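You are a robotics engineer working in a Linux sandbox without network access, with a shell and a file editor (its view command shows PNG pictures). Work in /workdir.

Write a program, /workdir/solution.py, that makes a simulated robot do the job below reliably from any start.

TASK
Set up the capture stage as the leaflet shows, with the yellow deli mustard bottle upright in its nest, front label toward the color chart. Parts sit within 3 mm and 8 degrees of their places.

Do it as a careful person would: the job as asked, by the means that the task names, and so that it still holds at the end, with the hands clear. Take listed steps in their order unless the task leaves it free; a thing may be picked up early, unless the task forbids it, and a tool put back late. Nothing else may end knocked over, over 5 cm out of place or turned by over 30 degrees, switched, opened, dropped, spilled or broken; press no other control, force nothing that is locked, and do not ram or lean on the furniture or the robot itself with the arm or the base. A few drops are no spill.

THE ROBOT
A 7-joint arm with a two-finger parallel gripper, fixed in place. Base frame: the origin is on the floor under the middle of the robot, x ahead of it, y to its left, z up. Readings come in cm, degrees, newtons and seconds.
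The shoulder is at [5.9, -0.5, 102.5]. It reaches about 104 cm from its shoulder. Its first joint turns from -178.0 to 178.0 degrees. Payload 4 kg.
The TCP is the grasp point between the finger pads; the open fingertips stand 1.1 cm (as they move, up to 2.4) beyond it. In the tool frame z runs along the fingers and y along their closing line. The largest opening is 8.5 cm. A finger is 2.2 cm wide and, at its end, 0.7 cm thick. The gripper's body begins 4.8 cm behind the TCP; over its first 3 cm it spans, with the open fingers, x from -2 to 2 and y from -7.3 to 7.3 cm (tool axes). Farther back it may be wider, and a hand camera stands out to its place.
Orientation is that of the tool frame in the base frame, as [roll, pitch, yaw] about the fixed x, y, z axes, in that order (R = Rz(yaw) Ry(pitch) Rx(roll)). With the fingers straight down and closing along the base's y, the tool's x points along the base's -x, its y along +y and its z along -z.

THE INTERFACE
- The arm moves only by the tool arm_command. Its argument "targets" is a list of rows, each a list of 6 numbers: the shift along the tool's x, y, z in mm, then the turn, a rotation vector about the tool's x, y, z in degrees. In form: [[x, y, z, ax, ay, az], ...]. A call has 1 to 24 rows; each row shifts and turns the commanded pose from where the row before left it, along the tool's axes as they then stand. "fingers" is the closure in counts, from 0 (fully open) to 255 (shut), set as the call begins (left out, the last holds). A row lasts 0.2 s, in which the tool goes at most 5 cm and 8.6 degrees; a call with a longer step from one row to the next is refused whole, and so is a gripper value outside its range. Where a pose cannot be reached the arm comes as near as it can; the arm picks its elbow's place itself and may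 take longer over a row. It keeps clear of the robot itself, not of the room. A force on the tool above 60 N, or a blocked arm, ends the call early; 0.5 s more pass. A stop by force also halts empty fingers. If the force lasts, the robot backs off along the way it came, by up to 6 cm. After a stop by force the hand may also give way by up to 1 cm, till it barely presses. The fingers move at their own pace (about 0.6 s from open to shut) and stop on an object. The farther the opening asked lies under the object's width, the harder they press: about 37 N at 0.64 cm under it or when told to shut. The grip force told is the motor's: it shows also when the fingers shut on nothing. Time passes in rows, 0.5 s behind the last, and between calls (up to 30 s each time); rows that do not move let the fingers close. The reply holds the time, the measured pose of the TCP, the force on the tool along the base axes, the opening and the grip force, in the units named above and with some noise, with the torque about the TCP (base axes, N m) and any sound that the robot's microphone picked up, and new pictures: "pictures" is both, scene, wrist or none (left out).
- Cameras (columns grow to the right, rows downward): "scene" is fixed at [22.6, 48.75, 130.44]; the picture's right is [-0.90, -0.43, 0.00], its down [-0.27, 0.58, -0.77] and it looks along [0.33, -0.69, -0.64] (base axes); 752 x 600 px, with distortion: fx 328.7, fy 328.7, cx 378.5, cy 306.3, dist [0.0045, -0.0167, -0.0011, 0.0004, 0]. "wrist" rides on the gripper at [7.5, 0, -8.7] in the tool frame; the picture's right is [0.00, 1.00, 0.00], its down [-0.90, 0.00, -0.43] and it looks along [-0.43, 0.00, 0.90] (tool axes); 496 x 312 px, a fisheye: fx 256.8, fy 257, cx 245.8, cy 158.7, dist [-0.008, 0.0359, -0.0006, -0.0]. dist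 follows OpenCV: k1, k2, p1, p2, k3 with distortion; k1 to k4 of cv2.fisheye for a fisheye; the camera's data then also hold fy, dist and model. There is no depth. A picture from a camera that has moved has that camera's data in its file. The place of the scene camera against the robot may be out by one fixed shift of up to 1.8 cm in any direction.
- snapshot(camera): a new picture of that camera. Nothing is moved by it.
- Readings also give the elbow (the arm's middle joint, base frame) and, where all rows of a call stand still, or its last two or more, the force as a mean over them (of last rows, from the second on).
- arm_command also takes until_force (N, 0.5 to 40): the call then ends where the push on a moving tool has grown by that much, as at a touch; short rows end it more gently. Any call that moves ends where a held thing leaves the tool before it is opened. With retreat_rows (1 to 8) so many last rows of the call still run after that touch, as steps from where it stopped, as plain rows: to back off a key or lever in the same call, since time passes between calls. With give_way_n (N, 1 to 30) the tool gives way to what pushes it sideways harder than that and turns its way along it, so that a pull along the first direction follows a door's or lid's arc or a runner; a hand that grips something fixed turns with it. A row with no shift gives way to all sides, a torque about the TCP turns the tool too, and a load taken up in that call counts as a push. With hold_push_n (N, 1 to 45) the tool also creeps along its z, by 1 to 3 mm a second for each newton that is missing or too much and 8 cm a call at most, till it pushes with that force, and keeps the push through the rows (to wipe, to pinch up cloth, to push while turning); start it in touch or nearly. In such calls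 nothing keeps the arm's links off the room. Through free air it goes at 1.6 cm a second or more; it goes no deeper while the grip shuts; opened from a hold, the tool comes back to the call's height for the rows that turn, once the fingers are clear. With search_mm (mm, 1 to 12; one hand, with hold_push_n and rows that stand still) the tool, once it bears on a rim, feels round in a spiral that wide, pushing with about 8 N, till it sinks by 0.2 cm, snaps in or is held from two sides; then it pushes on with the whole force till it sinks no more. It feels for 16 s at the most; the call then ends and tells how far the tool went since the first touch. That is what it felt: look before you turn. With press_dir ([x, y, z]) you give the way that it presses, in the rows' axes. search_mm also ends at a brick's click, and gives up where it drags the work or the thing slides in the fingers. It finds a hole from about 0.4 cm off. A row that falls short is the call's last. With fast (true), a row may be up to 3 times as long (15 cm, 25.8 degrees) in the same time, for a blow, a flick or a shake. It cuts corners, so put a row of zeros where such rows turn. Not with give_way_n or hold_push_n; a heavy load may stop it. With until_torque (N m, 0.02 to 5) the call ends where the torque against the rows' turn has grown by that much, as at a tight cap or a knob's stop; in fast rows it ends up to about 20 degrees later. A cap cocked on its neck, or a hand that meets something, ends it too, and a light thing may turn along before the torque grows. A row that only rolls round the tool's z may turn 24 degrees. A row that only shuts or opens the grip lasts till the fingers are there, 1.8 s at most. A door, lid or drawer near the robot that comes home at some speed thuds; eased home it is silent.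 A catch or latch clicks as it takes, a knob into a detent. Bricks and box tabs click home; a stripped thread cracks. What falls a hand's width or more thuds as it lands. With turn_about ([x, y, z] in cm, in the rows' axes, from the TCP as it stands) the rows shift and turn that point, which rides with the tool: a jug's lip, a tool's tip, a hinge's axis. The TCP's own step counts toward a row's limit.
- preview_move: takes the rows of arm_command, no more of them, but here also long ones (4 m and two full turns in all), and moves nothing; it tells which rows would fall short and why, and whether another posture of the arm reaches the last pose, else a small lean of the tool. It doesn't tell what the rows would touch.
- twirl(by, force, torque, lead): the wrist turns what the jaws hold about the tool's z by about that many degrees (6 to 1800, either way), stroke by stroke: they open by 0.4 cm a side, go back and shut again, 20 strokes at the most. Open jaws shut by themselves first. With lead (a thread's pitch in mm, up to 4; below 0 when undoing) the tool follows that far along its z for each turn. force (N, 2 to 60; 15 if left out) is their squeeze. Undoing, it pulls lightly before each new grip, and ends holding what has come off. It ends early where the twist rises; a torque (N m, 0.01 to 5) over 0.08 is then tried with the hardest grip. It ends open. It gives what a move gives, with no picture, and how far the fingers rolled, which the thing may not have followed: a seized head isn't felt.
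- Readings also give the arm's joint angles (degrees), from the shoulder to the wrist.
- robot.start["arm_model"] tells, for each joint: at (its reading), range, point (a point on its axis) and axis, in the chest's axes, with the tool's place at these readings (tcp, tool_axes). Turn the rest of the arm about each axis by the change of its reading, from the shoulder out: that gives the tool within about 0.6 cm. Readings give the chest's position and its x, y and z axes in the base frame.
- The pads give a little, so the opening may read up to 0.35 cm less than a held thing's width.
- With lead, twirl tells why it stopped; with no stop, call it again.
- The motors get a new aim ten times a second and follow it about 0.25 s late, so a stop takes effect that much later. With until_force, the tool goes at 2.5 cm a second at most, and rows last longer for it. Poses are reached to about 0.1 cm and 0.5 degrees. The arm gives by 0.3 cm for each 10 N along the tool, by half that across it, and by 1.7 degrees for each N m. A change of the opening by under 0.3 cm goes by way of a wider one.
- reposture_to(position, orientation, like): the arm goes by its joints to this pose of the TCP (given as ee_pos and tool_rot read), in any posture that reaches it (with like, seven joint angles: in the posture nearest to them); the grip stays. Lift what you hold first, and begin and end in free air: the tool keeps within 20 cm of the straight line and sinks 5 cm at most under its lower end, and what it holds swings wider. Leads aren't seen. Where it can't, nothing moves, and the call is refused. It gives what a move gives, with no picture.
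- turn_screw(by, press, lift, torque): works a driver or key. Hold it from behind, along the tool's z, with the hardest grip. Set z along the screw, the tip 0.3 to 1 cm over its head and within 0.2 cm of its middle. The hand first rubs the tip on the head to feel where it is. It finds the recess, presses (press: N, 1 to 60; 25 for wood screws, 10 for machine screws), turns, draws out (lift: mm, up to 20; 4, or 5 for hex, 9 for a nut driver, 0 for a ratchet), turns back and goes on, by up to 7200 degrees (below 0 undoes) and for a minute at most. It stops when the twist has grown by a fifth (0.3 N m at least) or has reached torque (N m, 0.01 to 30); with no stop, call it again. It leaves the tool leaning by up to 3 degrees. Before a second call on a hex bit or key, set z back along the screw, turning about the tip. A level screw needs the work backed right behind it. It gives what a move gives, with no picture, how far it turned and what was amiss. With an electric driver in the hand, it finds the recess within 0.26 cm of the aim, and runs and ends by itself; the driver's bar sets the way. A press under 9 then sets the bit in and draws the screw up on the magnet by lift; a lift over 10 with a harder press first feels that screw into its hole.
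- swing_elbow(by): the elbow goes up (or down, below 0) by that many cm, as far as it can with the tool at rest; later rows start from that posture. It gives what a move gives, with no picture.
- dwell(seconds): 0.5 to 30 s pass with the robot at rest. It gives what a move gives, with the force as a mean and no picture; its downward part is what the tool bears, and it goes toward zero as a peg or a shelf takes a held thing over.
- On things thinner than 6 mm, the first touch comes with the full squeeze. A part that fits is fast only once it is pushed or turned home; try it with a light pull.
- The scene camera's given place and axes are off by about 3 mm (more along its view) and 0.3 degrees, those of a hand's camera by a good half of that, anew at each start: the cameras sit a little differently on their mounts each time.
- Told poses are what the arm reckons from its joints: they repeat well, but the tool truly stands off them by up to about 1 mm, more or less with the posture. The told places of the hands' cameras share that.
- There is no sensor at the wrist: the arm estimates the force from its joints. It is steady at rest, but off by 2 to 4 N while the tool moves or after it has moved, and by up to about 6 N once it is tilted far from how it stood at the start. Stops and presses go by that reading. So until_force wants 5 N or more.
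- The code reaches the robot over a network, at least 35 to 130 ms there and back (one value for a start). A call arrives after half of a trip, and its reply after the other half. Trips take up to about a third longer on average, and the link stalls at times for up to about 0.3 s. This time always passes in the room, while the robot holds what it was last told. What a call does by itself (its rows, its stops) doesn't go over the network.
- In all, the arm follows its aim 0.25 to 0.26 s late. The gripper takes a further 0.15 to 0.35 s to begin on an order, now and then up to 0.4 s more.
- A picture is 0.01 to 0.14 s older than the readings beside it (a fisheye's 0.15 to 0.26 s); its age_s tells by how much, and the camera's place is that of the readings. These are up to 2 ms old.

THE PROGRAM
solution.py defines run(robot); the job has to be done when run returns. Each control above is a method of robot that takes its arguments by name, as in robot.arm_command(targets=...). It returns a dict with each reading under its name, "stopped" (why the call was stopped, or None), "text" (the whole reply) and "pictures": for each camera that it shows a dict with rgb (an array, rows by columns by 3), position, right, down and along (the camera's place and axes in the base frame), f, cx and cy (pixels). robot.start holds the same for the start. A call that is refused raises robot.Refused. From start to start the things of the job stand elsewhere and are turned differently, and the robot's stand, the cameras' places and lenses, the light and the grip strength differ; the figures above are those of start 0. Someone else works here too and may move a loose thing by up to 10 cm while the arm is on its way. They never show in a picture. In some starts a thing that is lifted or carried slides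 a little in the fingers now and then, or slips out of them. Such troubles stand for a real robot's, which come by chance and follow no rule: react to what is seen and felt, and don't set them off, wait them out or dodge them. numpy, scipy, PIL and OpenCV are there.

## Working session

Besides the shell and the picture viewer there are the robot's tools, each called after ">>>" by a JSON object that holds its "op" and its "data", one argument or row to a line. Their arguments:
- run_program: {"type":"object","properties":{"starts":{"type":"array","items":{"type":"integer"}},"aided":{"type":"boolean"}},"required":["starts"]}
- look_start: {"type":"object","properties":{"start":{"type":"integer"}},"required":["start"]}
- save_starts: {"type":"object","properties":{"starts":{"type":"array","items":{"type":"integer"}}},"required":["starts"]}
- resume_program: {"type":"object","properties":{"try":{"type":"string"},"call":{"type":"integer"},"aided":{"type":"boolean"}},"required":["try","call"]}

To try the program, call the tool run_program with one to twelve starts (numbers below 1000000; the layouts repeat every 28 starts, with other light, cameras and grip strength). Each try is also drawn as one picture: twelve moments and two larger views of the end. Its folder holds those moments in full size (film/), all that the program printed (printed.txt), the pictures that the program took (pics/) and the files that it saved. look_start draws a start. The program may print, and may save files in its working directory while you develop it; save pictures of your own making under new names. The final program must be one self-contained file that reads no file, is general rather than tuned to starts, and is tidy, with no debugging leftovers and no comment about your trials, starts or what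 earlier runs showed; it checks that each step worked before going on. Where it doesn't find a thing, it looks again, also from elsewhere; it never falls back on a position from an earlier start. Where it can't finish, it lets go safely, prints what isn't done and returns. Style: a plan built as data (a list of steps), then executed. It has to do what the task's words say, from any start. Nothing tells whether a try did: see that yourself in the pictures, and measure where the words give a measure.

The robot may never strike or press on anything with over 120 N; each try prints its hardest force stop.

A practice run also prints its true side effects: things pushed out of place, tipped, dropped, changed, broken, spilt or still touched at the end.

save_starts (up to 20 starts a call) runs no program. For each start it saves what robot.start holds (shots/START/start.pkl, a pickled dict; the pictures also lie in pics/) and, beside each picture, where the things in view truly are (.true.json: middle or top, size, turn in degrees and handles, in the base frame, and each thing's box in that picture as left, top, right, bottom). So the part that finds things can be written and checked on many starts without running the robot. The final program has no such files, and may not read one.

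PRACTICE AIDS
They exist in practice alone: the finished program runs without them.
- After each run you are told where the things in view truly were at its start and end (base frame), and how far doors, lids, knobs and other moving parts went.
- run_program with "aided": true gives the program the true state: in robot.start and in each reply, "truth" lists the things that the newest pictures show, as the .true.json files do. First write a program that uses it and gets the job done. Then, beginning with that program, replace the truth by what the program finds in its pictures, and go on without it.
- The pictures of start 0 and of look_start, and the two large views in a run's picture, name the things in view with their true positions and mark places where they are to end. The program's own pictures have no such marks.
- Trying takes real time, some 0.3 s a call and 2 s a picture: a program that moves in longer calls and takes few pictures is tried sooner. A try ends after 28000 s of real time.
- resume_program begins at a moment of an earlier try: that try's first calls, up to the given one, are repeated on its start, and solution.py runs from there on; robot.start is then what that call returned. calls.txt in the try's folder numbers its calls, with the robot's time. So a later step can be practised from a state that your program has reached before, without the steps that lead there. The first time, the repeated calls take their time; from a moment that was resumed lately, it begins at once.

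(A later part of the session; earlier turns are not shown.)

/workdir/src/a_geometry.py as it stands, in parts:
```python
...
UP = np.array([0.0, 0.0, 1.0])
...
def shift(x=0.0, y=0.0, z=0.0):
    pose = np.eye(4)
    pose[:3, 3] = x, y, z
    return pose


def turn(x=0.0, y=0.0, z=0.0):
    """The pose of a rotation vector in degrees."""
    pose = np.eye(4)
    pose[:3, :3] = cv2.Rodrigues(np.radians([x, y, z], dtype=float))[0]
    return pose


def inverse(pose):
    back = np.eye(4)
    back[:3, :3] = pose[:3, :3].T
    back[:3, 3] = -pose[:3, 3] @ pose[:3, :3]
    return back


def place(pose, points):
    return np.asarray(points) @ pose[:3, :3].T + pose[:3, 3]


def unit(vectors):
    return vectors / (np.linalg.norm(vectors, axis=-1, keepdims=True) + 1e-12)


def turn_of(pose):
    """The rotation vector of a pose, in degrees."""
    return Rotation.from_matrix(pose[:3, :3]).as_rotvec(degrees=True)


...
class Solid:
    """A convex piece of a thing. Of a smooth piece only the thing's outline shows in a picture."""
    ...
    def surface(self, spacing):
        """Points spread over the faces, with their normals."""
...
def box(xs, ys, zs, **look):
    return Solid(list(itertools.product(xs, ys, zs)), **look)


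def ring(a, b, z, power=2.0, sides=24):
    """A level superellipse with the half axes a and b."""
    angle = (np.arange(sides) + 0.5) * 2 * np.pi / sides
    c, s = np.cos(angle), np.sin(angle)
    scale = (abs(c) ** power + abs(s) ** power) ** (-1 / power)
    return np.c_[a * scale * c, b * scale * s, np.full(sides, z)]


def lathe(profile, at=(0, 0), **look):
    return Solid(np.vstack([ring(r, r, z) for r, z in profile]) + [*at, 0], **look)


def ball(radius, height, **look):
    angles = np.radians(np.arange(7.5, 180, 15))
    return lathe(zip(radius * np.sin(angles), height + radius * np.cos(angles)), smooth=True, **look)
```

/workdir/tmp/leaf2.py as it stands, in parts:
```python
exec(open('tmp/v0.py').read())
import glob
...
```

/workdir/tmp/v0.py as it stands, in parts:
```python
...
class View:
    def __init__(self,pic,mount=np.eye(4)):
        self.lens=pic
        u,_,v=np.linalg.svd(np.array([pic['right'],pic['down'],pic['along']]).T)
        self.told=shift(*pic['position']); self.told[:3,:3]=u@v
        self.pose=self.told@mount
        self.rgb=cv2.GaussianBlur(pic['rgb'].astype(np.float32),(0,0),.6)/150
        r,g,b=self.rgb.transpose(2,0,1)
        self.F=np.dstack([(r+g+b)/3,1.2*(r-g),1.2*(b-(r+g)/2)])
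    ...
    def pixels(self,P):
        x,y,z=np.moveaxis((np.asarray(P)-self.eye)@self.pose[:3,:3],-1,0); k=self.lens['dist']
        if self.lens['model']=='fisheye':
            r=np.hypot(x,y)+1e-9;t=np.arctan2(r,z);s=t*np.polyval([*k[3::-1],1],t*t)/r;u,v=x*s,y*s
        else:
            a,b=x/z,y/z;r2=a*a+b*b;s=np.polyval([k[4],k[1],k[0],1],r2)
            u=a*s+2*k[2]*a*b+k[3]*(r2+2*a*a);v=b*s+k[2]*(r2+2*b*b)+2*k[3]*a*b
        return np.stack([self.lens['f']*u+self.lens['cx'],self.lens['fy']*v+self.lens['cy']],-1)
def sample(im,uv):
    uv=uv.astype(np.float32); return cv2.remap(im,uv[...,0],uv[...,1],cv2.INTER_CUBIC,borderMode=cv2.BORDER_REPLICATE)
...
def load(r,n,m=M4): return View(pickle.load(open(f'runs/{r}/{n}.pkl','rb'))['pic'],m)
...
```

View /workdir/tmp/a.png

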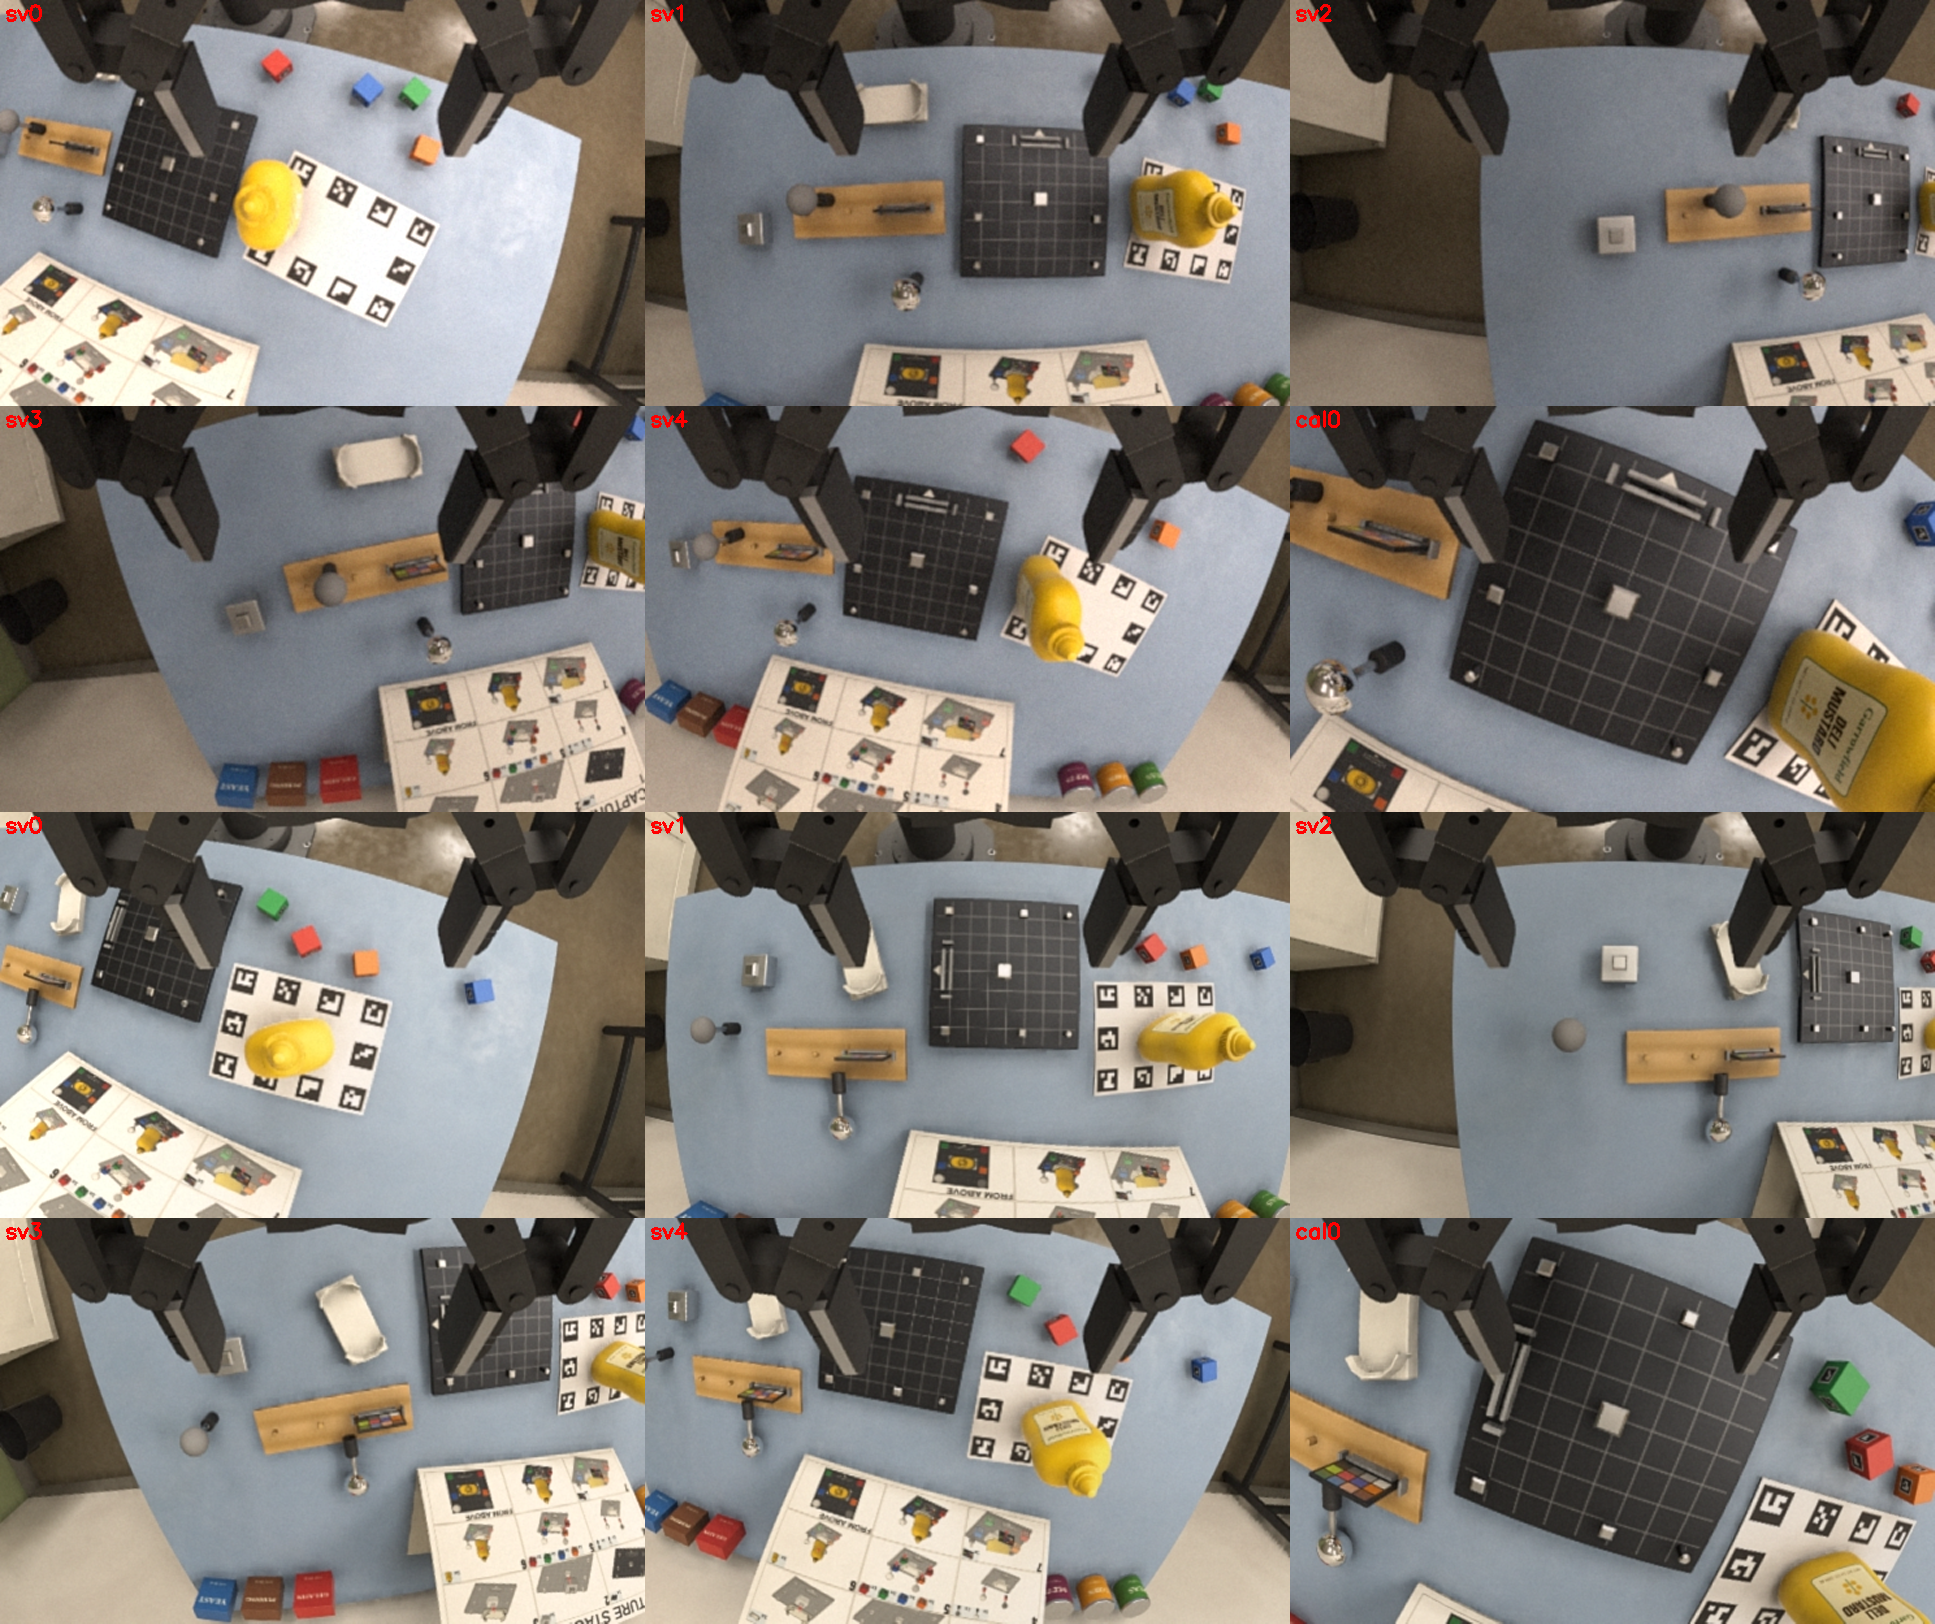

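```bash
cd /workdir && cat > src/b_things.py <<'E'


# ---------------------------------------------------------------- the things, each with its origin under its middle

TABLE = 74.0
PLATE = 1.4


@dataclass(eq=False)
class Thing:
    """A thing's shape and look, and its pose once it is found."""
    name: str
    solids: list
    symmetry: int = 1                              # equal turns about its axis; 0 when it is round
    prints: list = field(default_factory=list)     # (colour, points, normal): what tells its sides apart
    lines: tuple = None                            # points and directions of fine bright lines on it
    holds: list = field(default_factory=list)      # the ways to grip it
    lies: list = field(default_factory=list)       # its poses on a level support when it has tipped over
    pose: np.ndarray = None

    def __post_init__(self):
        self.corners = np.vstack([solid.corners for solid in self.solids])
        self.middle = (self.corners.min(axis=0) + self.corners.max(axis=0)) / 2
        self.radius = np.linalg.norm(self.corners - self.middle, axis=1).max()

    def blocks(self, pose, eye, points, reach=1.0, grown=0.0):
        back = inverse(pose)
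        eye, points = place(back, eye), place(back, points)
        hit = np.linalg.norm(np.cross(unit(points - eye), self.middle - eye), axis=1) < self.radius + 2 * grown
        if hit.any():
            hit[hit] = np.any([solid.blocks(eye, points[hit], reach, grown) for solid in self.solids], axis=0)
        return hit

    def distance(self, pose, points):
        points = place(inverse(pose), points)
        return np.min([solid.distance(points) for solid in self.solids], axis=0)


def patch(xs, ys, zs, count=5):
    """A grid of points within a flat rectangle."""
    return np.array(list(itertools.product(*(np.unique(np.linspace(*span, count)) for span in (xs, ys, zs)))))


def square(half, zs, at=(0, 0), **look):
    return box((at[0] - half, at[0] + half), (at[1] - half, at[1] + half), zs, **look)


def make_stage():
    solids = [square(10, (0, PLATE), colour="black"), square(0.9, (PLATE, PLATE + 1.2), (0, -0.5))]
    prints = [("light", patch((-0.3, 0.3), (-9.1, -8.7), (PLATE, PLATE), 2), UP),
              ("light", patch((-2.2, 2.2), (-8.25, -8.25), (PLATE + 1, PLATE + 1)), UP),
              ("light", patch((-2.2, 2.2), (-7.35, -7.35), (PLATE + 1, PLATE + 1)), UP)]
    for side in (-1, 1):
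        solids += [square(0.5, (PLATE, PLATE + 1.1), (7.8 * side, y)) for y in (2.0, -7.8)]
        solids += [lathe([(0.4, PLATE), (0.4, PLATE + 1.7)], (7.8 * side, 8.0), smooth=True),
                   box((-2.6, 2.6), (-7.8 + 0.26 * side, -7.8 + 0.66 * side), (PLATE, PLATE + 1)),
                   box((3.28 * side, 3.67 * side), (-8.45, -7.15), (PLATE, PLATE + 1))]
        prints.append(("light", patch((7.6 * side, 8 * side), (1.8, 2.2), (PLATE + 1.1, PLATE + 1.1), 2), UP))
    across, along = np.meshgrid(2.45 * np.arange(-3, 4), 2.45 * (np.arange(-3, 3)[:, None] + [0.25, 0.5, 0.75]))
    points = np.c_[across.ravel(), along.ravel(), np.full(across.size, PLATE)]
    lines = np.vstack([points, points[:, [1, 0, 2]]]), np.repeat([[0.0, 1, 0], [1, 0, 0]], len(points), axis=0)
    return Thing("stage", solids, prints=prints, lines=lines)


def make_riser():
    return Thing("riser", [square(2.27, (0, 3), colour="grey"), square(0.9, (3, 4.1), colour="grey")], 4)


def make_nest():
    solids = [box((-5.25, 5.25), (-2.58, 2.58), (0, 1.6), colour="white")]
    rim = np.array([(3.45, 2.79), (4.45, 2.08), (5.08, 0.9)])
    for flip, k in itertools.product(itertools.product((-1, 1), repeat=2), range(2)):
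        outer = rim[k:k + 2] * flip
        levels = (outer, 1.6), (outer, 3.1), (outer * [0.924, 0.9], 1.6), (outer * [0.924, 0.9], 2.4)
        solids.append(Solid([(*point, z) for points, z in levels for point in points], colour="white", smooth=True))
    return Thing("nest", solids, 2)


def make_ball(name, colour):
    solids = [ball(1.9, 7.95, colour=colour), lathe([(0.97, 0), (0.97, 2.9)], colour="black", smooth=True),
              lathe([(0.37, 2.9), (0.37, 6.1)], smooth=True)]
    return Thing(name, solids, 0)


def make_cube(colour):
    return Thing(f"{colour} cube", [square(1.5, (0, 3), colour=colour)], 4)


def make_bottle():
    def body(*levels):
        return Solid(np.vstack([ring(a, b, z, 2.5, 32) for a, b, z in levels]), colour="yellow", smooth=True)
    solids = [body((3.9, 2.3, 0), (4.3, 2.6, 0.5), (4.5, 2.73, 1.8), (4.2, 2.55, 6.2)),
              body((4.2, 2.55, 6.2), (4.5, 2.73, 10.3), (4.35, 2.6, 12), (3.9, 2.35, 13.2), (3, 2, 14.3), (1.9, 1.65, 14.9)),
              lathe([(1.83, 15.1), (1.83, 16.2)], colour="yellow", smooth=True),
              lathe([(1.2, 16.2), (1.2, 16.7), (0.35, 18.6)], colour="yellow", smooth=True)]
    prints = [("light", patch((-2.2, 2.2), (-2.55, -2.55), (3.5, 10.5)), np.array([0, -1.0, 0])),
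              ("yellow", patch((-2.2, 2.2), (2.55, 2.55), (3.5, 10.5)), np.array([0, 1.0, 0]))]
    return Thing("bottle", solids, prints=prints)


def make_chart():
    prints = [("colourful", patch((-2.4, 2.4), (-0.2, -0.2), (2.2, 4.3)), np.array([0, -1.0, 0])),
              ("black", patch((-2.4, 2.4), (0.2, 0.2), (2.2, 4.3)), np.array([0, 1.0, 0]))]
    return Thing("chart", [box((-3.2, 3.2), (-0.2, 0.2), (0, 5), colour="black")], prints=prints)


def make_rest():
    solids = [box((-11, 11), (-3.5, 3.5), (0, 0.9), colour="wood")]
    for side in (-1, 1):
        solids += [box((-8.6, -3.4), (0.26 * side, 0.66 * side), (0.9, 1.9)),
                   box((-6 + 3.28 * side, -6 + 3.67 * side), (-0.65, 0.65), (0.9, 1.9))]
    return Thing("parts rest", solids)


def make_board():
    return Thing("marker board", [box((-11, 11), (-8, 8), (0, 0.4), colour="white")], 2)


def make_leaflet():
    return Thing("leaflet", [Solid([(x, y, z) for x in (-21, 21) for y, z in ((-9.65, 0), (3.83, 26.5), (9.65, 0))],
                                   colour="white")])


def make_hand(opening):
    """The gripper and the wrist behind it, in the tool frame."""
    inward, drop = (8.5 - opening) / 2, finger_drop(opening)
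    solids = [box((-3, 3), (-3.75, 3.75), (-10, -7.5)), box((-1.5, 1.5), (-2, 2), (-7.5, -4.9)),
              lathe([(3.8, -9.9), (4.6, -17), (4.6, -36)]), box((-5.4, -3.2), (-1.7, 1.7), (-12, -8.3)),
              Solid(np.vstack([place(LENS, patch((-1.4, 1.4), (-1.4, 1.4), (-2.6, 0.1), 2)), [(3.7, 0, -12.5)]])),
              box((3.5, 7.3), (-4.5, 4.5), (-16.5, -13.5))]
    for side in (-1, 1):
        def link(half, outline):
            return Solid([(x, side * y, z) for x in (-half, half) for y, z in outline])
        pad, joint = opening / 2, (6.82 - inward, drop - 4.0)
        solids += [link(1.1, [(pad, drop + 1.1), (pad + 0.75, drop + 1.1), (pad + 1.3, drop + 0.45),
                              (pad + 1.3, drop - 2.64), (pad, drop - 2.64)]),
                   link(1.95, [(0.8, -7.4), (1.8, -8.2), (pad + 1.35, drop - 3.6), (pad + 1.2, drop - 2.8),
                               (pad + 0.3, drop - 2.8)]),
                   link(1.4, [(pad + 1.3, drop - 1.8), (joint[0] + 0.45, joint[1] + 0.5), (joint[0] + 0.65, joint[1] - 0.2),
                              (6.85 - 0.2 * inward, 0.5 * inward - 9), (3, -9), (pad + 0.8, drop - 3.3)])]
    return Thing("hand", solids)


def finger_drop(opening):
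    """How far the fingers advance as they close."""
    return np.sqrt(5.75 ** 2 - (opening / 2 - 0.55) ** 2) - 4.4


DOWN = turn(x=180)
LENS = shift(7.53, 0, -8.65) @ turn(y=-25.5) @ turn(z=90)
E
cat > tmp/base.py <<'E'
import pickle,glob,time
for f in sorted(glob.glob('src/*.py')): exec(compile(open(f).read(),f,'exec'))
NAMES={'capture stage':'stage','riser block':'riser','bottle nest':'nest','deli mustard bottle':'bottle','color chart':'chart','matt reference ball':'matt ball','mirror reference ball':'mirror ball','plywood parts rest':'parts rest','small marker board':'marker board','capture stage leaflet':'leaflet',**{f'{c} marker cube':f'{c} cube' for c in ('red','green','blue','orange')}}
def tpose(t): return shift(*t['centre'][:2],t['foot_top_z'][0])@turn(z=t['yaw'])
GOOD=(0,5,8,9,11,13,14,17,21,22)
def ld(s,n,run='011'): return pickle.load(open(f'runs/{run}_start{s}/{n}.pkl','rb'))
E
cat > tmp/col.py <<'E'
exec(open('tmp/v0.py').read()); V0=View
exec(open('tmp/base.py').read())
import collections
th={t.name:t for t in [make_stage(),make_riser(),make_nest(),make_ball('matt ball','grey'),make_ball('mirror ball','shiny'),make_bottle(),make_chart(),make_rest(),make_board(),make_leaflet()]+[make_cube(c) for c in ('red','green','blue','orange')]}
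S=collections.defaultdict(list)
for s in GOOD:
    T={NAMES[k]:v for k,v in ld(s,'truth').items() if k in NAMES}
    for n in ['sv0','sv1','sv2','sv3','sv4','cal0','cal1','cal2','cal3']:
        d=ld(s,n); v=V0(d['pic']); hand=make_hand(8.5)
        L=np.log(v.rgb*150+8); a=L[...,0]-L[...,1]; b=L[...,2]-L[...,0]
        m=(b>.12)&(b<.6)&(a<-.04)&(a>-.3)&(L[...,1]>4.2); ref=np.median(L[m],0)
        if n=='sv1': print(s,np.exp(ref).round(),m.mean().round(2),d['pic']['f'],d['pic']['cx'],d['pic']['cy'],place(inverse(d['pose']),v.eye).round(2),turn_of(inverse(d['pose']@LENS)@v.told).round(1))
        L=L-ref; F=np.dstack([L.mean(2),L[...,0]-L[...,1],L[...,2]-L[...,1]])
        def add(key,P):
            ok=~hand.blocks(d['pose'],v.eye,P,1,.3)
            for o in T:
                if T[o]['tilt']==0: ok&=~th[o].blocks(tpose(T[o]),v.eye,P,.99,0)
            uv=v.pixels(P[ok]); uv=uv[(uv>2).all(1)&(uv<[493,309]).all(1)]
            if len(uv): S[key].append(sample(F,uv[None])[0])
        g=patch((42,85),(-25,50),(74,74),30); add('table',g)
        for k,t in T.items():
            if t['tilt']: continue
            for so in th[k].solids:
                if so.colour:
                    p,nn=so.surface(.5 if th[k].radius<8 else 1.5); P=place(tpose(t),p-.25*nn); nn=nn@tpose(t)[:3,:3].T
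                    ok=(unit(v.eye-P)*nn).sum(1)>.4
                    for top in (0,1):
                        q=ok&((nn[:,2]>.7)==top)
                        if q.any(): add(f'{k}/{so.colour}/{top}',P[q]+.26*nn[q])
            for c,p,nn in th[k].prints:
                P=place(tpose(t),p+.2*nn)
                if unit(v.eye-P[0])@(tpose(t)[:3,:3]@nn)>.3: add(f'{k}/print {c}',P)
np.set_printoptions(linewidth=200,suppress=True)
for k,x in sorted(S.items()):
    x=np.vstack(x); print(f'{k:26s}',*np.percentile(x,[5,25,50,75,95],axis=0).T.round(2))
E
python3 tmp/col.py
```

```text
0 [157. 172. 185.] 0.48 256.8 245.8 158.7 [ 7.48 -0.05 -8.68] [ 0.  0. -0.]
5 [143. 154. 164.] 0.42 256.8 245.8 158.7 [ 7.49 -0.   -8.63] [ 0.2 -0.1 -0.1]
8 [134. 144. 153.] 0.02 256.8 245.8 158.7 [ 7.44  0.06 -8.63] [-0.  -0.  -0.1]
9 [113. 124. 138.] 0.49 256.8 245.8 158.7 [ 7.5   0.06 -8.66] [0.  0.1 0.1]
11 [119. 126. 135.] 0.02 256.8 245.8 158.7 [ 7.48  0.   -8.66] [-0.   0.1 -0.1]
13 [ 87.  99. 114.] 0.0 256.8 245.8 158.7 [ 7.5   0.04 -8.64] [-0.  0. -0.]
14 [121. 151. 194.] 0.0 256.8 245.8 158.7 [ 7.49 -0.02 -8.66] [ 0.   0.1 -0.1]
17 [146. 156. 170.] 0.35 256.8 245.8 158.7 [ 7.48  0.02 -8.7 ] [-0. -0. -0.]
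21 [124. 138. 152.] 0.45 256.8 245.8 158.7 [ 7.42  0.02 -8.65] [ 0.2  0.1 -0. ]
22 [119. 129. 140.] 0.47 256.8 245.8 158.7 [ 7.49  0.05 -8.64] [-0.  -0.   0.1]
```

```bash
cd /workdir && cat > tmp/t.py <<'E'
exec(open('tmp/base.py').read())
for s in GOOD:
    o=[]
    for n in ('sv0','sv1','sv2'):
        im=ld(s,n)['pic']['rgb']; o.append(np.median(im[60:130,(110 if n=='sv0' else 380):(150 if n=='sv0' else 410)].reshape(-1,3),0))
    print(s,*o,im.dtype,ld(s,n)['pic']['model'])
E
python3 tmp/t.py
```

```text
0 [206. 223. 238.] [141. 157. 170.] [75. 68. 55.] uint8 fisheye
5 [157. 170. 182.] [141. 150. 157.] [76. 66. 49.] uint8 fisheye
8 [188.  198.  206.5] [146. 155. 162.] [81. 69. 51.] uint8 fisheye
9 [165. 178. 194.] [104. 114. 128.] [50. 44. 34.] uint8 fisheye
11 [215. 220. 233.] [117. 122. 131.] [59. 49. 36.] uint8 fisheye
13 [121. 105.  78.] [125. 130. 129.] [110. 118. 119.] uint8 fisheye
14 [204. 213. 220.] [152. 146. 116.] [79. 67. 49.] uint8 fisheye
17 [188. 196. 212.] [138.  135.5 111. ] [62. 53. 42.] uint8 fisheye
21 [159. 175. 191.] [116. 130. 145.] [61. 54. 42.] uint8 fisheye
22 [140. 152. 165.] [109. 119. 126.] [72. 64. 51.] uint8 fisheye
```

```bash
cd /workdir && python3 - <<'E'
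import re
s=open('tmp/col.py').read()
s=s.replace("m=(b>.12)&(b<.6)&(a<-.04)&(a>-.3)&(L[...,1]>4.2); ref=np.median(L[m],0)","""g=patch((40,90),(-30,60),(74,74),60); uv=v.pixels(g); uv=uv[(uv>2).all(1)&(uv<[493,309]).all(1)]; c=sample(L,uv[None])[0]
        c=c[c[:,1]>np.percentile(c[:,1],80)-.7]; bl=c[:,2]-c[:,0]; m=abs(bl-np.percentile(bl,80))<.05; ref=np.median(c[m],0)""")
s=s.replace("hand=make_hand(8.5)","hand=make_hand(8.5); del hand.solids[4]")
s=s.replace("if n=='sv1': print(s,np.exp(ref).round(),m.mean().round(2),d['pic']['f'],d['pic']['cx'],d['pic']['cy'],place(inverse(d['pose']),v.eye).round(2),turn_of(inverse(d['pose']@LENS)@v.told).round(1))","print(f'{ref.mean():.1f}/{(ref[0]-ref[1])*100:.0f}/{(ref[2]-ref[1])*100:.0f}',end='\\n' if n=='cal3' else ' ')")
s=s.replace("*np.percentile(x,[5,25,50,75,95],axis=0).T.round(2))","*(np.percentile(x,[5,25,50,75,95],axis=0).T*100).astype(int))")
open('tmp/col.py','w').write(s)
E
python3 tmp/col.py
```

```text
5.3/-8/7 5.2/-9/7 5.1/-9/7 5.1/-9/7 5.2/-9/7 5.1/-10/8 5.0/-9/7 5.1/-9/7 5.1/-8/7
5.1/-7/6 5.0/-7/6 4.9/-7/6 5.0/-8/6 5.0/-7/7 5.0/-7/7 4.9/-8/7 5.0/-7/6 5.0/-6/6
5.2/-6/4 5.1/-6/4 5.0/-5/4 5.1/-6/4 5.1/-6/4 5.0/-5/4 5.0/-6/5 5.1/-5/5 5.1/-5/4
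5.0/-9/9 4.8/-9/11 4.9/-8/10 4.8/-9/10 4.8/-9/11 4.9/-10/10 4.8/-10/10 4.8/-9/10 5.0/-9/9
5.2/-3/5 4.9/-4/6 4.9/-3/5 4.9/-4/6 5.0/-4/6 5.0/-4/5 5.0/-4/6 5.0/-4/6 5.0/-3/5
5.1/-5/1 5.0/-5/1 5.0/-5/0 5.0/-6/1 5.0/-5/1 4.9/-7/2 4.9/-7/1 4.9/-7/1 5.0/-5/1
5.2/-4/4 5.1/-4/4 5.1/-3/3 5.1/-4/3 5.2/-4/4 5.1/-4/4 5.1/-5/4 5.0/-4/3 5.2/-4/3
5.1/-5/8 5.1/-6/9 5.0/-5/8 4.9/-6/9 5.0/-6/8 4.9/-6/9 4.9/-6/9 4.9/-6/9 5.0/-5/7
4.9/-11/9 4.9/-11/10 4.9/-10/9 4.9/-11/10 4.9/-11/10 5.0/-11/10 4.9/-11/10 4.9/-11/10 5.0/-10/9
4.9/-8/7 4.9/-8/8 4.8/-8/8 4.8/-8/8 4.8/-8/8 4.8/-8/8 4.7/-9/8 4.8/-8/8 4.8/-8/7
blue cube/blue/0           [-123  -97  -79  -58  -20] [-39 -28 -13  -2   8] [-5 10 24 38 47]
blue cube/blue/1           [-38 -23 -10  -4   8] [-36 -28 -21 -17  -5] [12 29 33 38 42]
bottle/print light         [-62 -37 -21   5  23] [13 15 16 17 21] [-53 -41 -37 -33 -29]
bottle/print yellow        [-64 -56 -48 -29   0] [13 25 30 31 33] [-146 -123 -104  -66  -22]
bottle/yellow/0            [-81 -57 -40 -22  11] [14 22 29 31 33] [-174 -141 -116  -77  -33]
bottle/yellow/1            [-58 -30 -11   6  22] [11 21 28 31 33] [-167 -141 -121  -99  -54]
chart/black/0              [-128  -88  -63  -43  -12] [-3 12 19 32 59] [-82 -41 -20 -12  10]
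chart/black/1              [-108  -84  -68  -45   -7] [ 0 15 23 30 35] [-58 -46 -32 -15   0]
chart/print colourful      [-97 -70 -53 -38 -11] [-4 14 24 40 62] [-83 -52 -22 -11  13]
green cube/green/0         [-127 -106  -91  -70   -7] [-67 -49 -30 -10   3] [-65 -53 -35 -20  -4]
green cube/green/1         [-51 -31 -18 -10   7] [-65 -52 -44 -36  -7] [-68 -58 -53 -45 -10]
leaflet/white/0            [-74  -5  30  40  50] [ 4 11 12 14 23] [-32 -17 -16 -14  -8]
marker board/white/0       [-77 -36 -16  -2  35] [ 1  3  6 10 13] [-14 -10  -6  -3   0]
marker board/white/1       [-84 -17  24  40  53] [ 6 10 12 14 19] [-25 -15 -13 -11  -7]
matt ball/black/0          [-149 -132 -121 -104  -38] [-1  2  5  8 23] [-27  -6  -3   0   1]
matt ball/black/1          [-131 -115  -99  -63  -23] [ 0  2  6 11 21] [-25  -9  -5  -2   0]
matt ball/grey/0           [-65 -35 -22 -13  -4] [ 4  9 11 12 13] [-13 -12 -11 -10  -4]
matt ball/grey/1           [-49 -25 -15  -9  -2] [ 5 10 11 12 13] [-14 -13 -12 -11  -5]
mirror ball/black/0        [-156 -137 -124 -106  -41] [ 0  1  4  7 10] [-9 -5 -2  0  2]
mirror ball/black/1        [-138 -115  -94  -69  -17] [ 0  1  5  8 13] [-11  -7  -4   0   1]
mirror ball/shiny/0        [-66 -25 -14  -1  24] [ 0  3 10 13 17] [-22 -15 -11  -3   0]
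mirror ball/shiny/1        [-59 -28  -6   9  30] [ 4 11 12 14 16] [-32 -19 -16 -14  -6]
nest/white/0               [-50 -21  -1  14  30] [ 4 10 11 12 14] [-19 -17 -15 -13  -5]
nest/white/1               [-22  13  26  35  41] [ 9 11 12 13 14] [-19 -17 -16 -15 -12]
orange cube/orange/0       [-112  -93  -78  -55  -13] [11 31 47 63 73] [-88 -62 -38 -21  -7]
orange cube/orange/1       [-37 -12  -1   7  17] [25 45 53 61 69] [-88 -67 -57 -47 -14]
parts rest/wood/0          [-71 -49 -31 -16  -4] [ 5 23 28 31 34] [-54 -48 -43 -28  -5]
parts rest/wood/1          [-54 -29 -17  -9   0] [19 29 31 33 36] [-60 -56 -52 -45 -22]
red cube/red/0             [-127 -102  -81  -57  -13] [ 10  32  60  90 107] [-21 -16 -12  -7  -1]
red cube/red/1             [-49 -33 -23 -10   7] [ 26  76  86  97 111] [-25 -21 -18 -15  -3]
riser/grey/0               [-63 -47 -37 -25   1] [-1  0  1  5 12] [-16  -6  -1   0   1]
riser/grey/1               [-54 -29 -10   7  45] [ 2  8 10 11 13] [-18 -15 -12 -10  -3]
stage/black/0              [-159 -135 -106  -70  -41] [-2  0  1  4  9] [-6 -2  0  0  3]
stage/black/1              [-136 -113  -94  -62  -25] [ 4  8  9 11 13] [-13 -10  -8  -6  -3]
stage/print light          [-113  -51  -17    4   36] [ 7  9 10 12 14] [-17 -14 -12 -10  -7]
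table                      [-41  -8   0   7  23] [-1  0  0  1 13] [-15  -1   0   0   1]
```

```bash
cd /workdir && python3 - <<'E'
s=open('src/b_things.py').read()
s=s.replace("""              Solid(np.vstack([place(LENS, patch((-1.4, 1.4), (-1.4, 1.4), (-2.6, 0.1), 2)), [(3.7, 0, -12.5)]])),
              box((3.5, 7.3), (-4.5, 4.5), (-16.5, -13.5))]
""","""              box((3.5, 7.3), (-4.5, 4.5), (-16.5, -13.5))]
    if with_camera:
        solids.append(Solid([*place(LENS, patch((-1.4, 1.4), (-1.4, 1.4), (-2.6, 0.1), 2)), (3.7, 0, -12.5)]))
""").replace("def make_hand(opening):","def make_hand(opening, with_camera=True):")
open('src/b_things.py','w').write(s)
E
cat > src/c_vision.py <<'E'


# ---------------------------------------------------------------- seeing

# log(red / green) and log(blue / green) against the table top, and how widely they scatter
TINTS = {"table": (0, 0, 0.04), "plain": (0.11, -0.13, 0.04), "wood": (0.31, -0.5, 0.06), "yellow": (0.27, -1.15, 0.2),
         "blue": (-0.22, 0.32, 0.1), "green": (-0.42, -0.48, 0.14), "red": (0.85, -0.16, 0.17), "orange": (0.55, -0.55, 0.11)}
WORK_AREA = (28, 104), (-52, 82)
CELL = 0.5


def sample(image, pixels):
    pixels = np.asarray(pixels, np.float32)
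    flat = pixels.reshape(-1, 2)
    rows = np.pad(flat, ((0, 1024 - len(flat) % 1024), (0, 0))).reshape(-1, 1024, 2)
    values = cv2.remap(image, rows, None, cv2.INTER_LINEAR, borderMode=cv2.BORDER_REPLICATE)
    return values.reshape(-1, *image.shape[2:])[:len(flat)].reshape(*pixels.shape[:-1], *image.shape[2:])


def ramp(values, start, end):
    return np.clip((values - start) / (end - start), 0, 1)


class View:
    """A picture of the wrist camera. `covers` are the (thing, pose) pairs that ride with the camera and hide the room."""

    def __init__(self, picture, mount, covers, table_colour=None):
        self.lens, self.covers = picture, covers
        u, _, v = np.linalg.svd(np.array([picture["right"], picture["down"], picture["along"]]).T)
        self.told = shift(*picture["position"])
        self.told[:3, :3] = u @ v
        self.pose = self.told @ mount
        rgb = cv2.GaussianBlur(picture["rgb"].astype(np.float32), (0, 0), 0.6)
        logs = np.log(rgb + 8)
        self.table_colour = self.find_table_colour(logs) if table_colour is None else table_colour
        red, green, blue = rgb.transpose(2, 0, 1) / np.exp(self.table_colour.mean())
        self.shades = np.dstack([(red + green + blue) / 3, 1.5 * (red - green), 1.5 * blue - 0.75 * (red + green)])
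        self.colours = self.sort_colours(logs - self.table_colour)

    @property
    def eye(self):
        return self.pose[:3, 3]

    def pixels(self, points):
        x, y, z = np.moveaxis((points - self.eye) @ self.pose[:3, :3], -1, 0)
        off_axis = np.hypot(x, y) + 1e-9
        angle = np.minimum(np.arctan2(off_axis, z), 1.5)
        scale = angle * np.polyval([*self.lens["dist"][3::-1], 1], angle ** 2) / off_axis
        return np.stack([self.lens["f"] * scale * x + self.lens["cx"], self.lens["fy"] * scale * y + self.lens["cy"]], -1)

    def frames(self, pixels):
        return np.all((pixels > 3) & (pixels < np.array(self.lens["rgb"].shape[1::-1]) - 4), axis=-1)

    def sees(self, points, others=(), but=None):
        seen = self.frames(self.pixels(points))
        for thing, pose in [*self.covers, *((thing, thing.pose) for thing in others)]:
            if thing is not but and seen.any():
                grown = 0.15 if thing.name == "hand" else -0.03
                seen[seen] = ~thing.blocks(pose, self.eye, points[seen], 1.0, grown)
        return seen

    def find_table_colour(self, logs):
        """The table top is the bluest wide surface."""
        points = patch((40, 90), (-30, 60), (TABLE, TABLE), 60)
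        colours = sample(logs, self.pixels(points[self.sees(points)]))
        colours = colours[colours[:, 1] > np.percentile(colours[:, 1], 80) - 0.7]
        blueness = colours[:, 2] - colours[:, 0]
        return np.median(colours[abs(blueness - np.percentile(blueness, 80)) < 0.05], axis=0)

    @staticmethod
    def sort_colours(logs):
        """For each colour, a picture of how much each pixel belongs to it."""
        light, redness, blueness = logs.mean(axis=2), logs[..., 0] - logs[..., 1], logs[..., 2] - logs[..., 1]
        odds = {name: np.exp(-np.hypot(redness - a, blueness - b) / width) / width ** 2 for name, (a, b, width) in TINTS.items()}
        total = sum(odds.values())
        colours = {name: value / total for name, value in odds.items()}
        dull, lit = colours["plain"] + colours["table"], ramp(light, -0.8, -0.5)
        colours.update(black=dull * (1 - lit), grey=colours["plain"] * lit, shiny=1 - colours["table"] * lit,
                       white=colours["plain"] * ramp(light, -0.4, 0), colourful=1 - dull,
                       light=(1 - colours["yellow"]) * ramp(light, -0.9, -0.2))
        return colours

    def marks(self, thing, pose, reach, others):
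        """Seeks the thing's edges and lines within `reach` pixels.

        Gives their points, how many pixels each moves per cm, how far off it was found and how clearly."""
        eye = place(inverse(pose), self.eye)
        points, directions = outline(thing, eye, 3 * np.linalg.norm(eye - thing.middle) / self.lens["f"])
        is_line = np.zeros(len(points), bool)
        if thing.lines:
            shown = ~thing.blocks(np.eye(4), eye, thing.lines[0] + 0.02 * UP)
            points, directions = np.vstack([points, thing.lines[0][shown]]), np.vstack([directions, thing.lines[1][shown]])
            is_line = np.r_[is_line, np.ones(shown.sum(), bool)]
        points, directions = place(pose, points), directions @ pose[:3, :3].T
        seen = self.sees(points, others, thing)
        points, directions, is_line = points[seen], directions[seen], is_line[seen]
        pixels = self.pixels(points)
        moves = np.stack([self.pixels(points + step) - pixels for step in 0.01 * np.eye(3)], axis=-1) / 0.01
        along = unit(np.einsum("nij,nj->ni", moves, directions))
        across = along[:, ::-1] * [1, -1]
        offsets = np.arange(-reach - 2.5, reach + 2.6, 0.5)
        cuts = pixels[:, None] + offsets[:, None] * across[:, None]
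        profile = np.mean([sample(self.shades, cuts + side * along[:, None]) for side in (-1.2, 0, 1.2)], axis=0)
        ridge = profile[:, 4:-4, 0] - (profile[:, :-8, 0] + profile[:, 8:, 0]) / 2
        response = np.where(is_line[:, None], ridge, np.linalg.norm(profile[:, 5:-3] - profile[:, 3:-5], axis=2))
        before, here, after, offsets = response[:, :-2], response[:, 1:-1], response[:, 2:], offsets[5:-5]
        clarity = np.where((here >= before) & (here >= after) & (here > 0.015), here / (abs(here) + 0.06), 0)
        best = np.arange(len(points)), (clarity * np.exp(-(offsets / reach) ** 2)).argmax(axis=1)
        found = offsets + 0.25 * np.clip((before - after) / np.minimum(before - 2 * here + after, -1e-9), -1, 1)
        return points, np.einsum("ni,nij->nj", across, moves), found[best], clarity[best] * np.where(is_line, 4, 1)

    def shows(self, thing, pose, colour, points, normals, others):
        """How much each of the thing's points that is in sight has this colour."""
        eye = place(inverse(pose), self.eye)
        points = (points + 0.03 * normals)[(unit(eye - points) * normals).sum(axis=1) > 0.25]
        points = place(pose, points[~thing.blocks(np.eye(4), eye, points, 0.98)])
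        return sample(self.colours[colour], self.pixels(points[self.sees(points, others, thing)]))


def outline(thing, eye, spacing):
    """Points and directions of the thing's edges that show from the eye, in the thing's frame."""
    found = []
    for solid in thing.solids:
        points, directions, _ = solid.edges(eye, spacing)
        outward = unit(np.cross(directions, points - eye))
        outward *= np.sign(((points - solid.middle) * outward).sum(axis=1, keepdims=True))
        shown = np.ones(len(points), bool)
        for other in thing.solids:
            if other is solid:
                continue
            if solid.smooth and other.smooth:
                shown &= ~other.blocks(eye, points + 0.02 * outward, np.inf)
            else:
                shown &= ~other.blocks(eye, points, 0.999, -0.005)
        found.append(np.hstack([points, directions])[shown])
    return np.hsplit(np.vstack(found), 2)


def skin(thing):
    """Points and normals on the thing's surface, by colour."""
    found = {}
    for solid in thing.solids:
        if solid.colour:
            found.setdefault(solid.colour, []).append(np.hstack(solid.surface(min(solid.radius / 4, thing.radius / 6))))
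    return {colour: np.hsplit(np.vstack(parts), 2) for colour, parts in found.items()}


def sensitivity(frame, points, gradients):
    """Pixels per cm and per degree as the points are moved along and turned about the frame's axes."""
    return np.hstack([gradients @ frame[:3, :3], np.radians(np.cross(points - frame[:3, 3], gradients) @ frame[:3, :3])])


def solve(rows, offsets, weights, spread, so_far, tolerance):
    """A least squares step that heeds outliers little and keeps the sum of the steps near its `spread`."""
    prior, step = 1 / np.maximum(spread, 1e-4) ** 2, np.zeros(len(spread))
    for _ in range(8):
        heed = weights / (1 + ((offsets - rows @ step) / tolerance) ** 2)
        step = np.linalg.solve(rows.T @ (rows * heed[:, None]) + np.diag(prior), rows.T @ (heed * offsets) - prior * so_far)
    return step


def fit(thing, pose, views, others, spread, frame=None, reaches=(6, 4, 2.5, 1.5)):
    """Moves the pose till the thing's edges lie on those in the pictures; `spread` is its play in the frame's axes."""
    frame = shift(*place(pose, thing.middle)) if frame is None else frame
    first, moved = pose, np.zeros(6)
    for reach in reaches:
        points, gradients, offsets, weights = map(np.concatenate, zip(*(view.marks(thing, pose, reach, others) for view in views)))
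        moved += solve(sensitivity(frame @ shift(*moved[:3]), points, gradients), offsets, weights, spread, moved, reach / 3)
        pose = frame @ shift(*moved[:3]) @ turn(*moved[3:]) @ inverse(frame) @ first
    return pose


def calibrate(stage, views, others):
    """Fits the stage's pose and the camera's seat on its mount together; gives that seat."""
    spread = np.array([2, 2, 0.01, 0, 0, 10, 0.2, 0.2, 0.2, 0.2, 0.2, 0.2])
    first, moved = stage.pose, np.zeros(12)
    for reach in (5, 4, 2.5, 1.5, 1.5):
        rows, offsets, weights = [], [], []
        for view in views:
            points, gradients, offset, weight = view.marks(stage, stage.pose, reach, others)
            rows.append(np.hstack([sensitivity(stage.pose, points, gradients), -sensitivity(view.pose, points, gradients)]))
            offsets.append(offset)
            weights.append(weight)
        moved += solve(np.vstack(rows), np.concatenate(offsets), np.concatenate(weights), spread, moved, reach / 4)
        stage.pose, mount = first @ shift(*moved[:3]) @ turn(*moved[3:6]), shift(*moved[6:9]) @ turn(*moved[9:])
        for view in views:
            view.pose = view.told @ mount
    return mount


def likeness(thing, pose, views, others):
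    """From 0 to 1, how well the pictures show the thing's edges and colours at this pose."""
    marks = [view.marks(thing, pose, 2.5, others) for view in views]
    edges = np.concatenate([np.minimum(2 * weights, 1) * ramp(abs(offsets), 2, 0.7) for _, _, offsets, weights in marks])
    shown = [np.concatenate([view.shows(thing, pose, colour, *surface, others) for view in views])
             for colour, surface in skin(thing).items()]
    colours = [values.mean() for values in shown if len(values) > 3]
    return edges.sum() / (len(edges) + 3) * np.sqrt(min(colours)) if colours else 0.0


def facing(thing, pose, views, others):
    """Of the turns that look alike in outline, the one that fits the thing's prints best, and its lead over the next."""
    def agreement(pose):
        shown = np.concatenate([view.shows(thing, pose, colour, points, normal, others)
                                for view in views for colour, points, normal in thing.prints])
        return shown.sum() / (len(shown) + 5)
    poses = [pose @ turn(z=angle) for angle in range(0, 360, 90 if thing.lines else 180)]
    scores = np.array([agreement(pose) for pose in poses])
    return poses[scores.argmax()], scores.max() - np.sort(scores)[-2]


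class Chart:
    """What some views show over a part of the table, as level layers of cells."""

    def __init__(self, views, area=WORK_AREA):
        self.views, self.layers = views, {}
        self.cells = np.stack(np.meshgrid(*(np.arange(*span, CELL) for span in area), [0], indexing="ij"), -1)[:, :, 0]
        self.clear = [self.clear_pixels(view) for view in views]

    @staticmethod
    def clear_pixels(view):
        """A mask of the pixels that the hand does not cover."""
        clear = np.pad(np.ones(np.array(view.shades.shape[:2]) - 2, np.uint8), 1)
        for thing, pose in view.covers:
            for solid in thing.solids:
                pixels = view.pixels(place(pose, solid.corners))
                if view.frames(pixels).any():
                    cv2.fillConvexPoly(clear, cv2.convexHull(pixels.round().astype(np.int32)), 0)
        return cv2.erode(clear, np.ones((7, 7))).astype(np.float32)

    def layer(self, colour, height):
        """How much of the colour the views show at each cell at this height."""
        if height not in self.layers:
            pixels = [view.pixels(self.cells + height * UP).astype(np.float32) for view in self.views]
            self.layers[height] = [(at, sample(clear, at)) for at, clear in zip(pixels, self.clear)]
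        if (colour, height) not in self.layers:
            shown = sum(sample(view.colours[colour], at) * clear for view, (at, clear) in zip(self.views, self.layers[height]))
            self.layers[colour, height] = shown / (sum(clear for _, clear in self.layers[height]) + 0.2)
        return self.layers[colour, height]

    def candidates(self, thing, lie, count, yaws=None):
        """The likeliest poses of the thing in this lie: its colours where it is, and not just beside it."""
        probes = []
        for colour, (points, normals) in skin(thing).items():
            normals = normals @ lie[:3, :3].T
            inside = place(lie, points)[normals[:, 2] > -0.3]
            beside = (place(lie, points) + min(0.7 * thing.radius, 1.3) * unit(normals * [1, 1, 0]))[abs(normals[:, 2]) < 0.6]
            beside = beside[thing.distance(lie, beside) > 0.6]
            for group, sign in ((inside, 1), (beside, -0.8)):
                group = group[::len(group) // 50 + 1]
                probes += [(colour, point, sign / len(group)) for point in group]
        if yaws is None:
            upright = lie[2, 2] > 0.99
            span = 360 if not upright else {0: 1, 1: 180}.get(thing.symmetry) or 360 / thing.symmetry
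            yaws = np.arange(0, span, min(15, 70 / thing.radius))
        level = max(1, round(thing.radius / 6))
        margin = int(thing.radius / CELL * 2) + 6
        keys = [(colour, TABLE + level * round((point[2] - TABLE) / level)) for colour, point, _ in probes]
        padded = {key: np.pad(self.layer(*key), margin, mode="edge") for key in set(keys)}
        rows, columns = self.cells.shape[:2]
        scores = np.zeros((len(yaws), rows, columns), np.float32)
        for score, yaw in zip(scores, yaws):
            steps = (place(turn(z=yaw), [point for _, point, _ in probes])[:, :2] / CELL).round().astype(int) + margin
            for key, (i, j), (_, _, weight) in zip(keys, steps, probes):
                score += np.float32(weight) * padded[key][i:i + rows, j:j + columns]
        best = scores.max(axis=0)
        peaks = np.argwhere(best == ndimage.maximum_filter(best, 7))
        peaks = sorted(map(tuple, peaks), key=lambda peak: -best[peak])[:count]
        return [(best[peak], shift(*self.cells[peak]) @ turn(z=yaws[scores[:, peak[0], peak[1]].argmax()]) @ lie) for peak in peaks]
E
cat > tmp/t1.py <<'E'
exec(open('tmp/base.py').read())
import sys
def things(): return {t.name:t for t in [make_stage(),make_leaflet(),make_board(),make_rest(),make_bottle()]+[make_cube(c) for c in ('red','green','blue','orange')]+[make_nest(),make_riser(),make_ball('matt ball','grey'),make_ball('mirror ball','shiny')]}
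for s in GOOD:
    th=things(); T={NAMES[k]:v for k,v in ld(s,'truth').items() if k in NAMES}; t0=time.time()
    hand=make_hand(8.5,False)
    V=[View(d['pic'],np.eye(4),[(hand,d['pose'])]) for d in (ld(s,f'sv{k}') for k in range(5))]
    C=Chart(V); o=[]
    for n,t in th.items():
        c=C.candidates(t,shift(z=TABLE),4,np.arange(-120,-59,4) if n=='leaflet' else None)
        if n not in T: o.append(f'{n[:4]}?'); continue
        d=[np.linalg.norm(p[:2,3]-T[n]['centre'][:2]) for _,p in c]; k=int(np.argmin(d))
        o.append(f"{n[:4]}{'' if k==0 else '#'+str(k)} {d[k]:.1f} {c[k][0]*100:.0f}/{c[1 if k==0 else 0][0]*100:.0f}")
    print(s,' | '.join(o),f'{time.time()-t0:.1f}s')
E
python3 tmp/t1.py
```

```text
0 stag 0.5 59/22 | leaf#2 0.4 25/25 | mark 27.8 56/54 | part 0.6 67/45 | bott 0.6 47/12 | red  0.5 64/42 | gree 0.5 64/41 | blue 0.2 63/49 | oran 0.4 46/24 | nest 0.9 47/38 | rise 13.5 60/56 | matt 0.5 107/65 | mirr#2 0.4 69/106 0.6s
5 stag 0.5 78/27 | leaf 5.7 22/22 | mark 3.4 56/56 | part 0.5 68/52 | bott 0.3 51/16 | red  0.3 62/45 | gree 0.3 70/40 | blue 0.3 62/42 | oran 0.3 45/28 | nest 0.5 50/38 | rise#2 0.2 52/57 | matt 0.3 110/92 | mirr#1 0.5 82/108 0.6s
8 stag 0.6 45/23 | leaf#1 1.7 26/26 | mark#1 3.5 53/53 | part 0.5 68/51 | bott 0.2 51/14 | red  0.3 60/42 | gree 0.5 67/43 | blue 0.1 62/49 | oran 0.4 35/27 | nest 0.5 50/37 | rise#2 0.9 54/56 | matt 0.9 88/63 | mirr#1 16.7 65/87 0.6s
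9 stag 0.8 43/24 | leaf 2.2 27/25 | mark#1 4.1 51/55 | part 0.9 66/49 | bott 0.3 42/16 | red  0.5 55/45 | gree 0.1 68/47 | blue 0.1 62/52 | oran 0.3 54/26 | nest 0.5 52/39 | rise 19.1 58/57 | matt#1 0.5 66/69 | mirr 0.2 72/71 0.6s
11 stag 0.9 51/35 | leaf 5.7 28/27 | mark#3 37.5 50/52 | part 0.7 61/45 | bott 0.1 46/15 | red  0.4 60/49 | gree 0.6 58/46 | blue 0.6 62/49 | oran 0.5 41/25 | nest 0.8 53/38 | rise#2 0.3 55/58 | matt#1 0.6 87/102 | mirr 0.3 103/74 0.6s
13 stag 0.6 59/24 | leaf 0.4 24/24 | mark#3 3.5 48/52 | part 1.1 69/52 | bott 0.4 52/15 | red  0.1 62/42 | gree 0.4 65/44 | blue 0.2 71/47 | oran 0.4 40/25 | nest 0.2 51/37 | rise#1 9.6 55/58 | matt 0.6 111/99 | mirr#1 0.4 100/110 0.6s
14 stag 0.2 52/27 | leaf#1 8.3 20/20 | mark#1 94.8 51/54 | part 1.3 67/49 | bott 0.4 48/16 | red  0.1 59/42 | gree 0.6 63/37 | blue 0.3 63/43 | oran 0.5 40/22 | nest 0.2 50/35 | rise#2 0.9 54/58 | matt 0.3 99/80 | mirr#1 0.6 82/104 0.6s
17 stag 0.5 67/26 | leaf#1 24.5 21/22 | mark#1 3.7 47/47 | part 1.0 66/51 | bott 0.4 51/19 | red  0.3 61/10 | gree 0.4 65/14 | blue 0.4 66/11 | oran 0.3 50/9 | nest 0.4 54/37 | rise#1 0.3 54/56 | matt#1 0.3 95/99 | mirr 0.4 101/90 0.6s
21 stag 0.1 46/23 | leaf#1 4.0 29/29 | mark#2 3.0 50/53 | part 0.6 67/51 | bott 0.7 45/21 | red  0.1 57/51 | gree 0.9 44/39 | blue 0.2 69/52 | oran 0.4 48/29 | nest 0.4 52/37 | rise#3 0.7 51/58 | matt 0.3 107/78 | mirr#1 14.2 74/107 0.6s
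22 stag 0.5 79/30 | leaf#1 3.8 24/24 | mark#1 5.5 49/54 | part 0.6 68/44 | bott 0.4 53/20 | red  0.5 62/40 | gree 0.1 71/38 | blue 0.2 65/43 | oran 0.3 50/29 | nest 0.4 53/37 | rise#2 0.6 54/56 | matt 0.5 105/87 | mirr#1 0.5 85/105 0.5s
```

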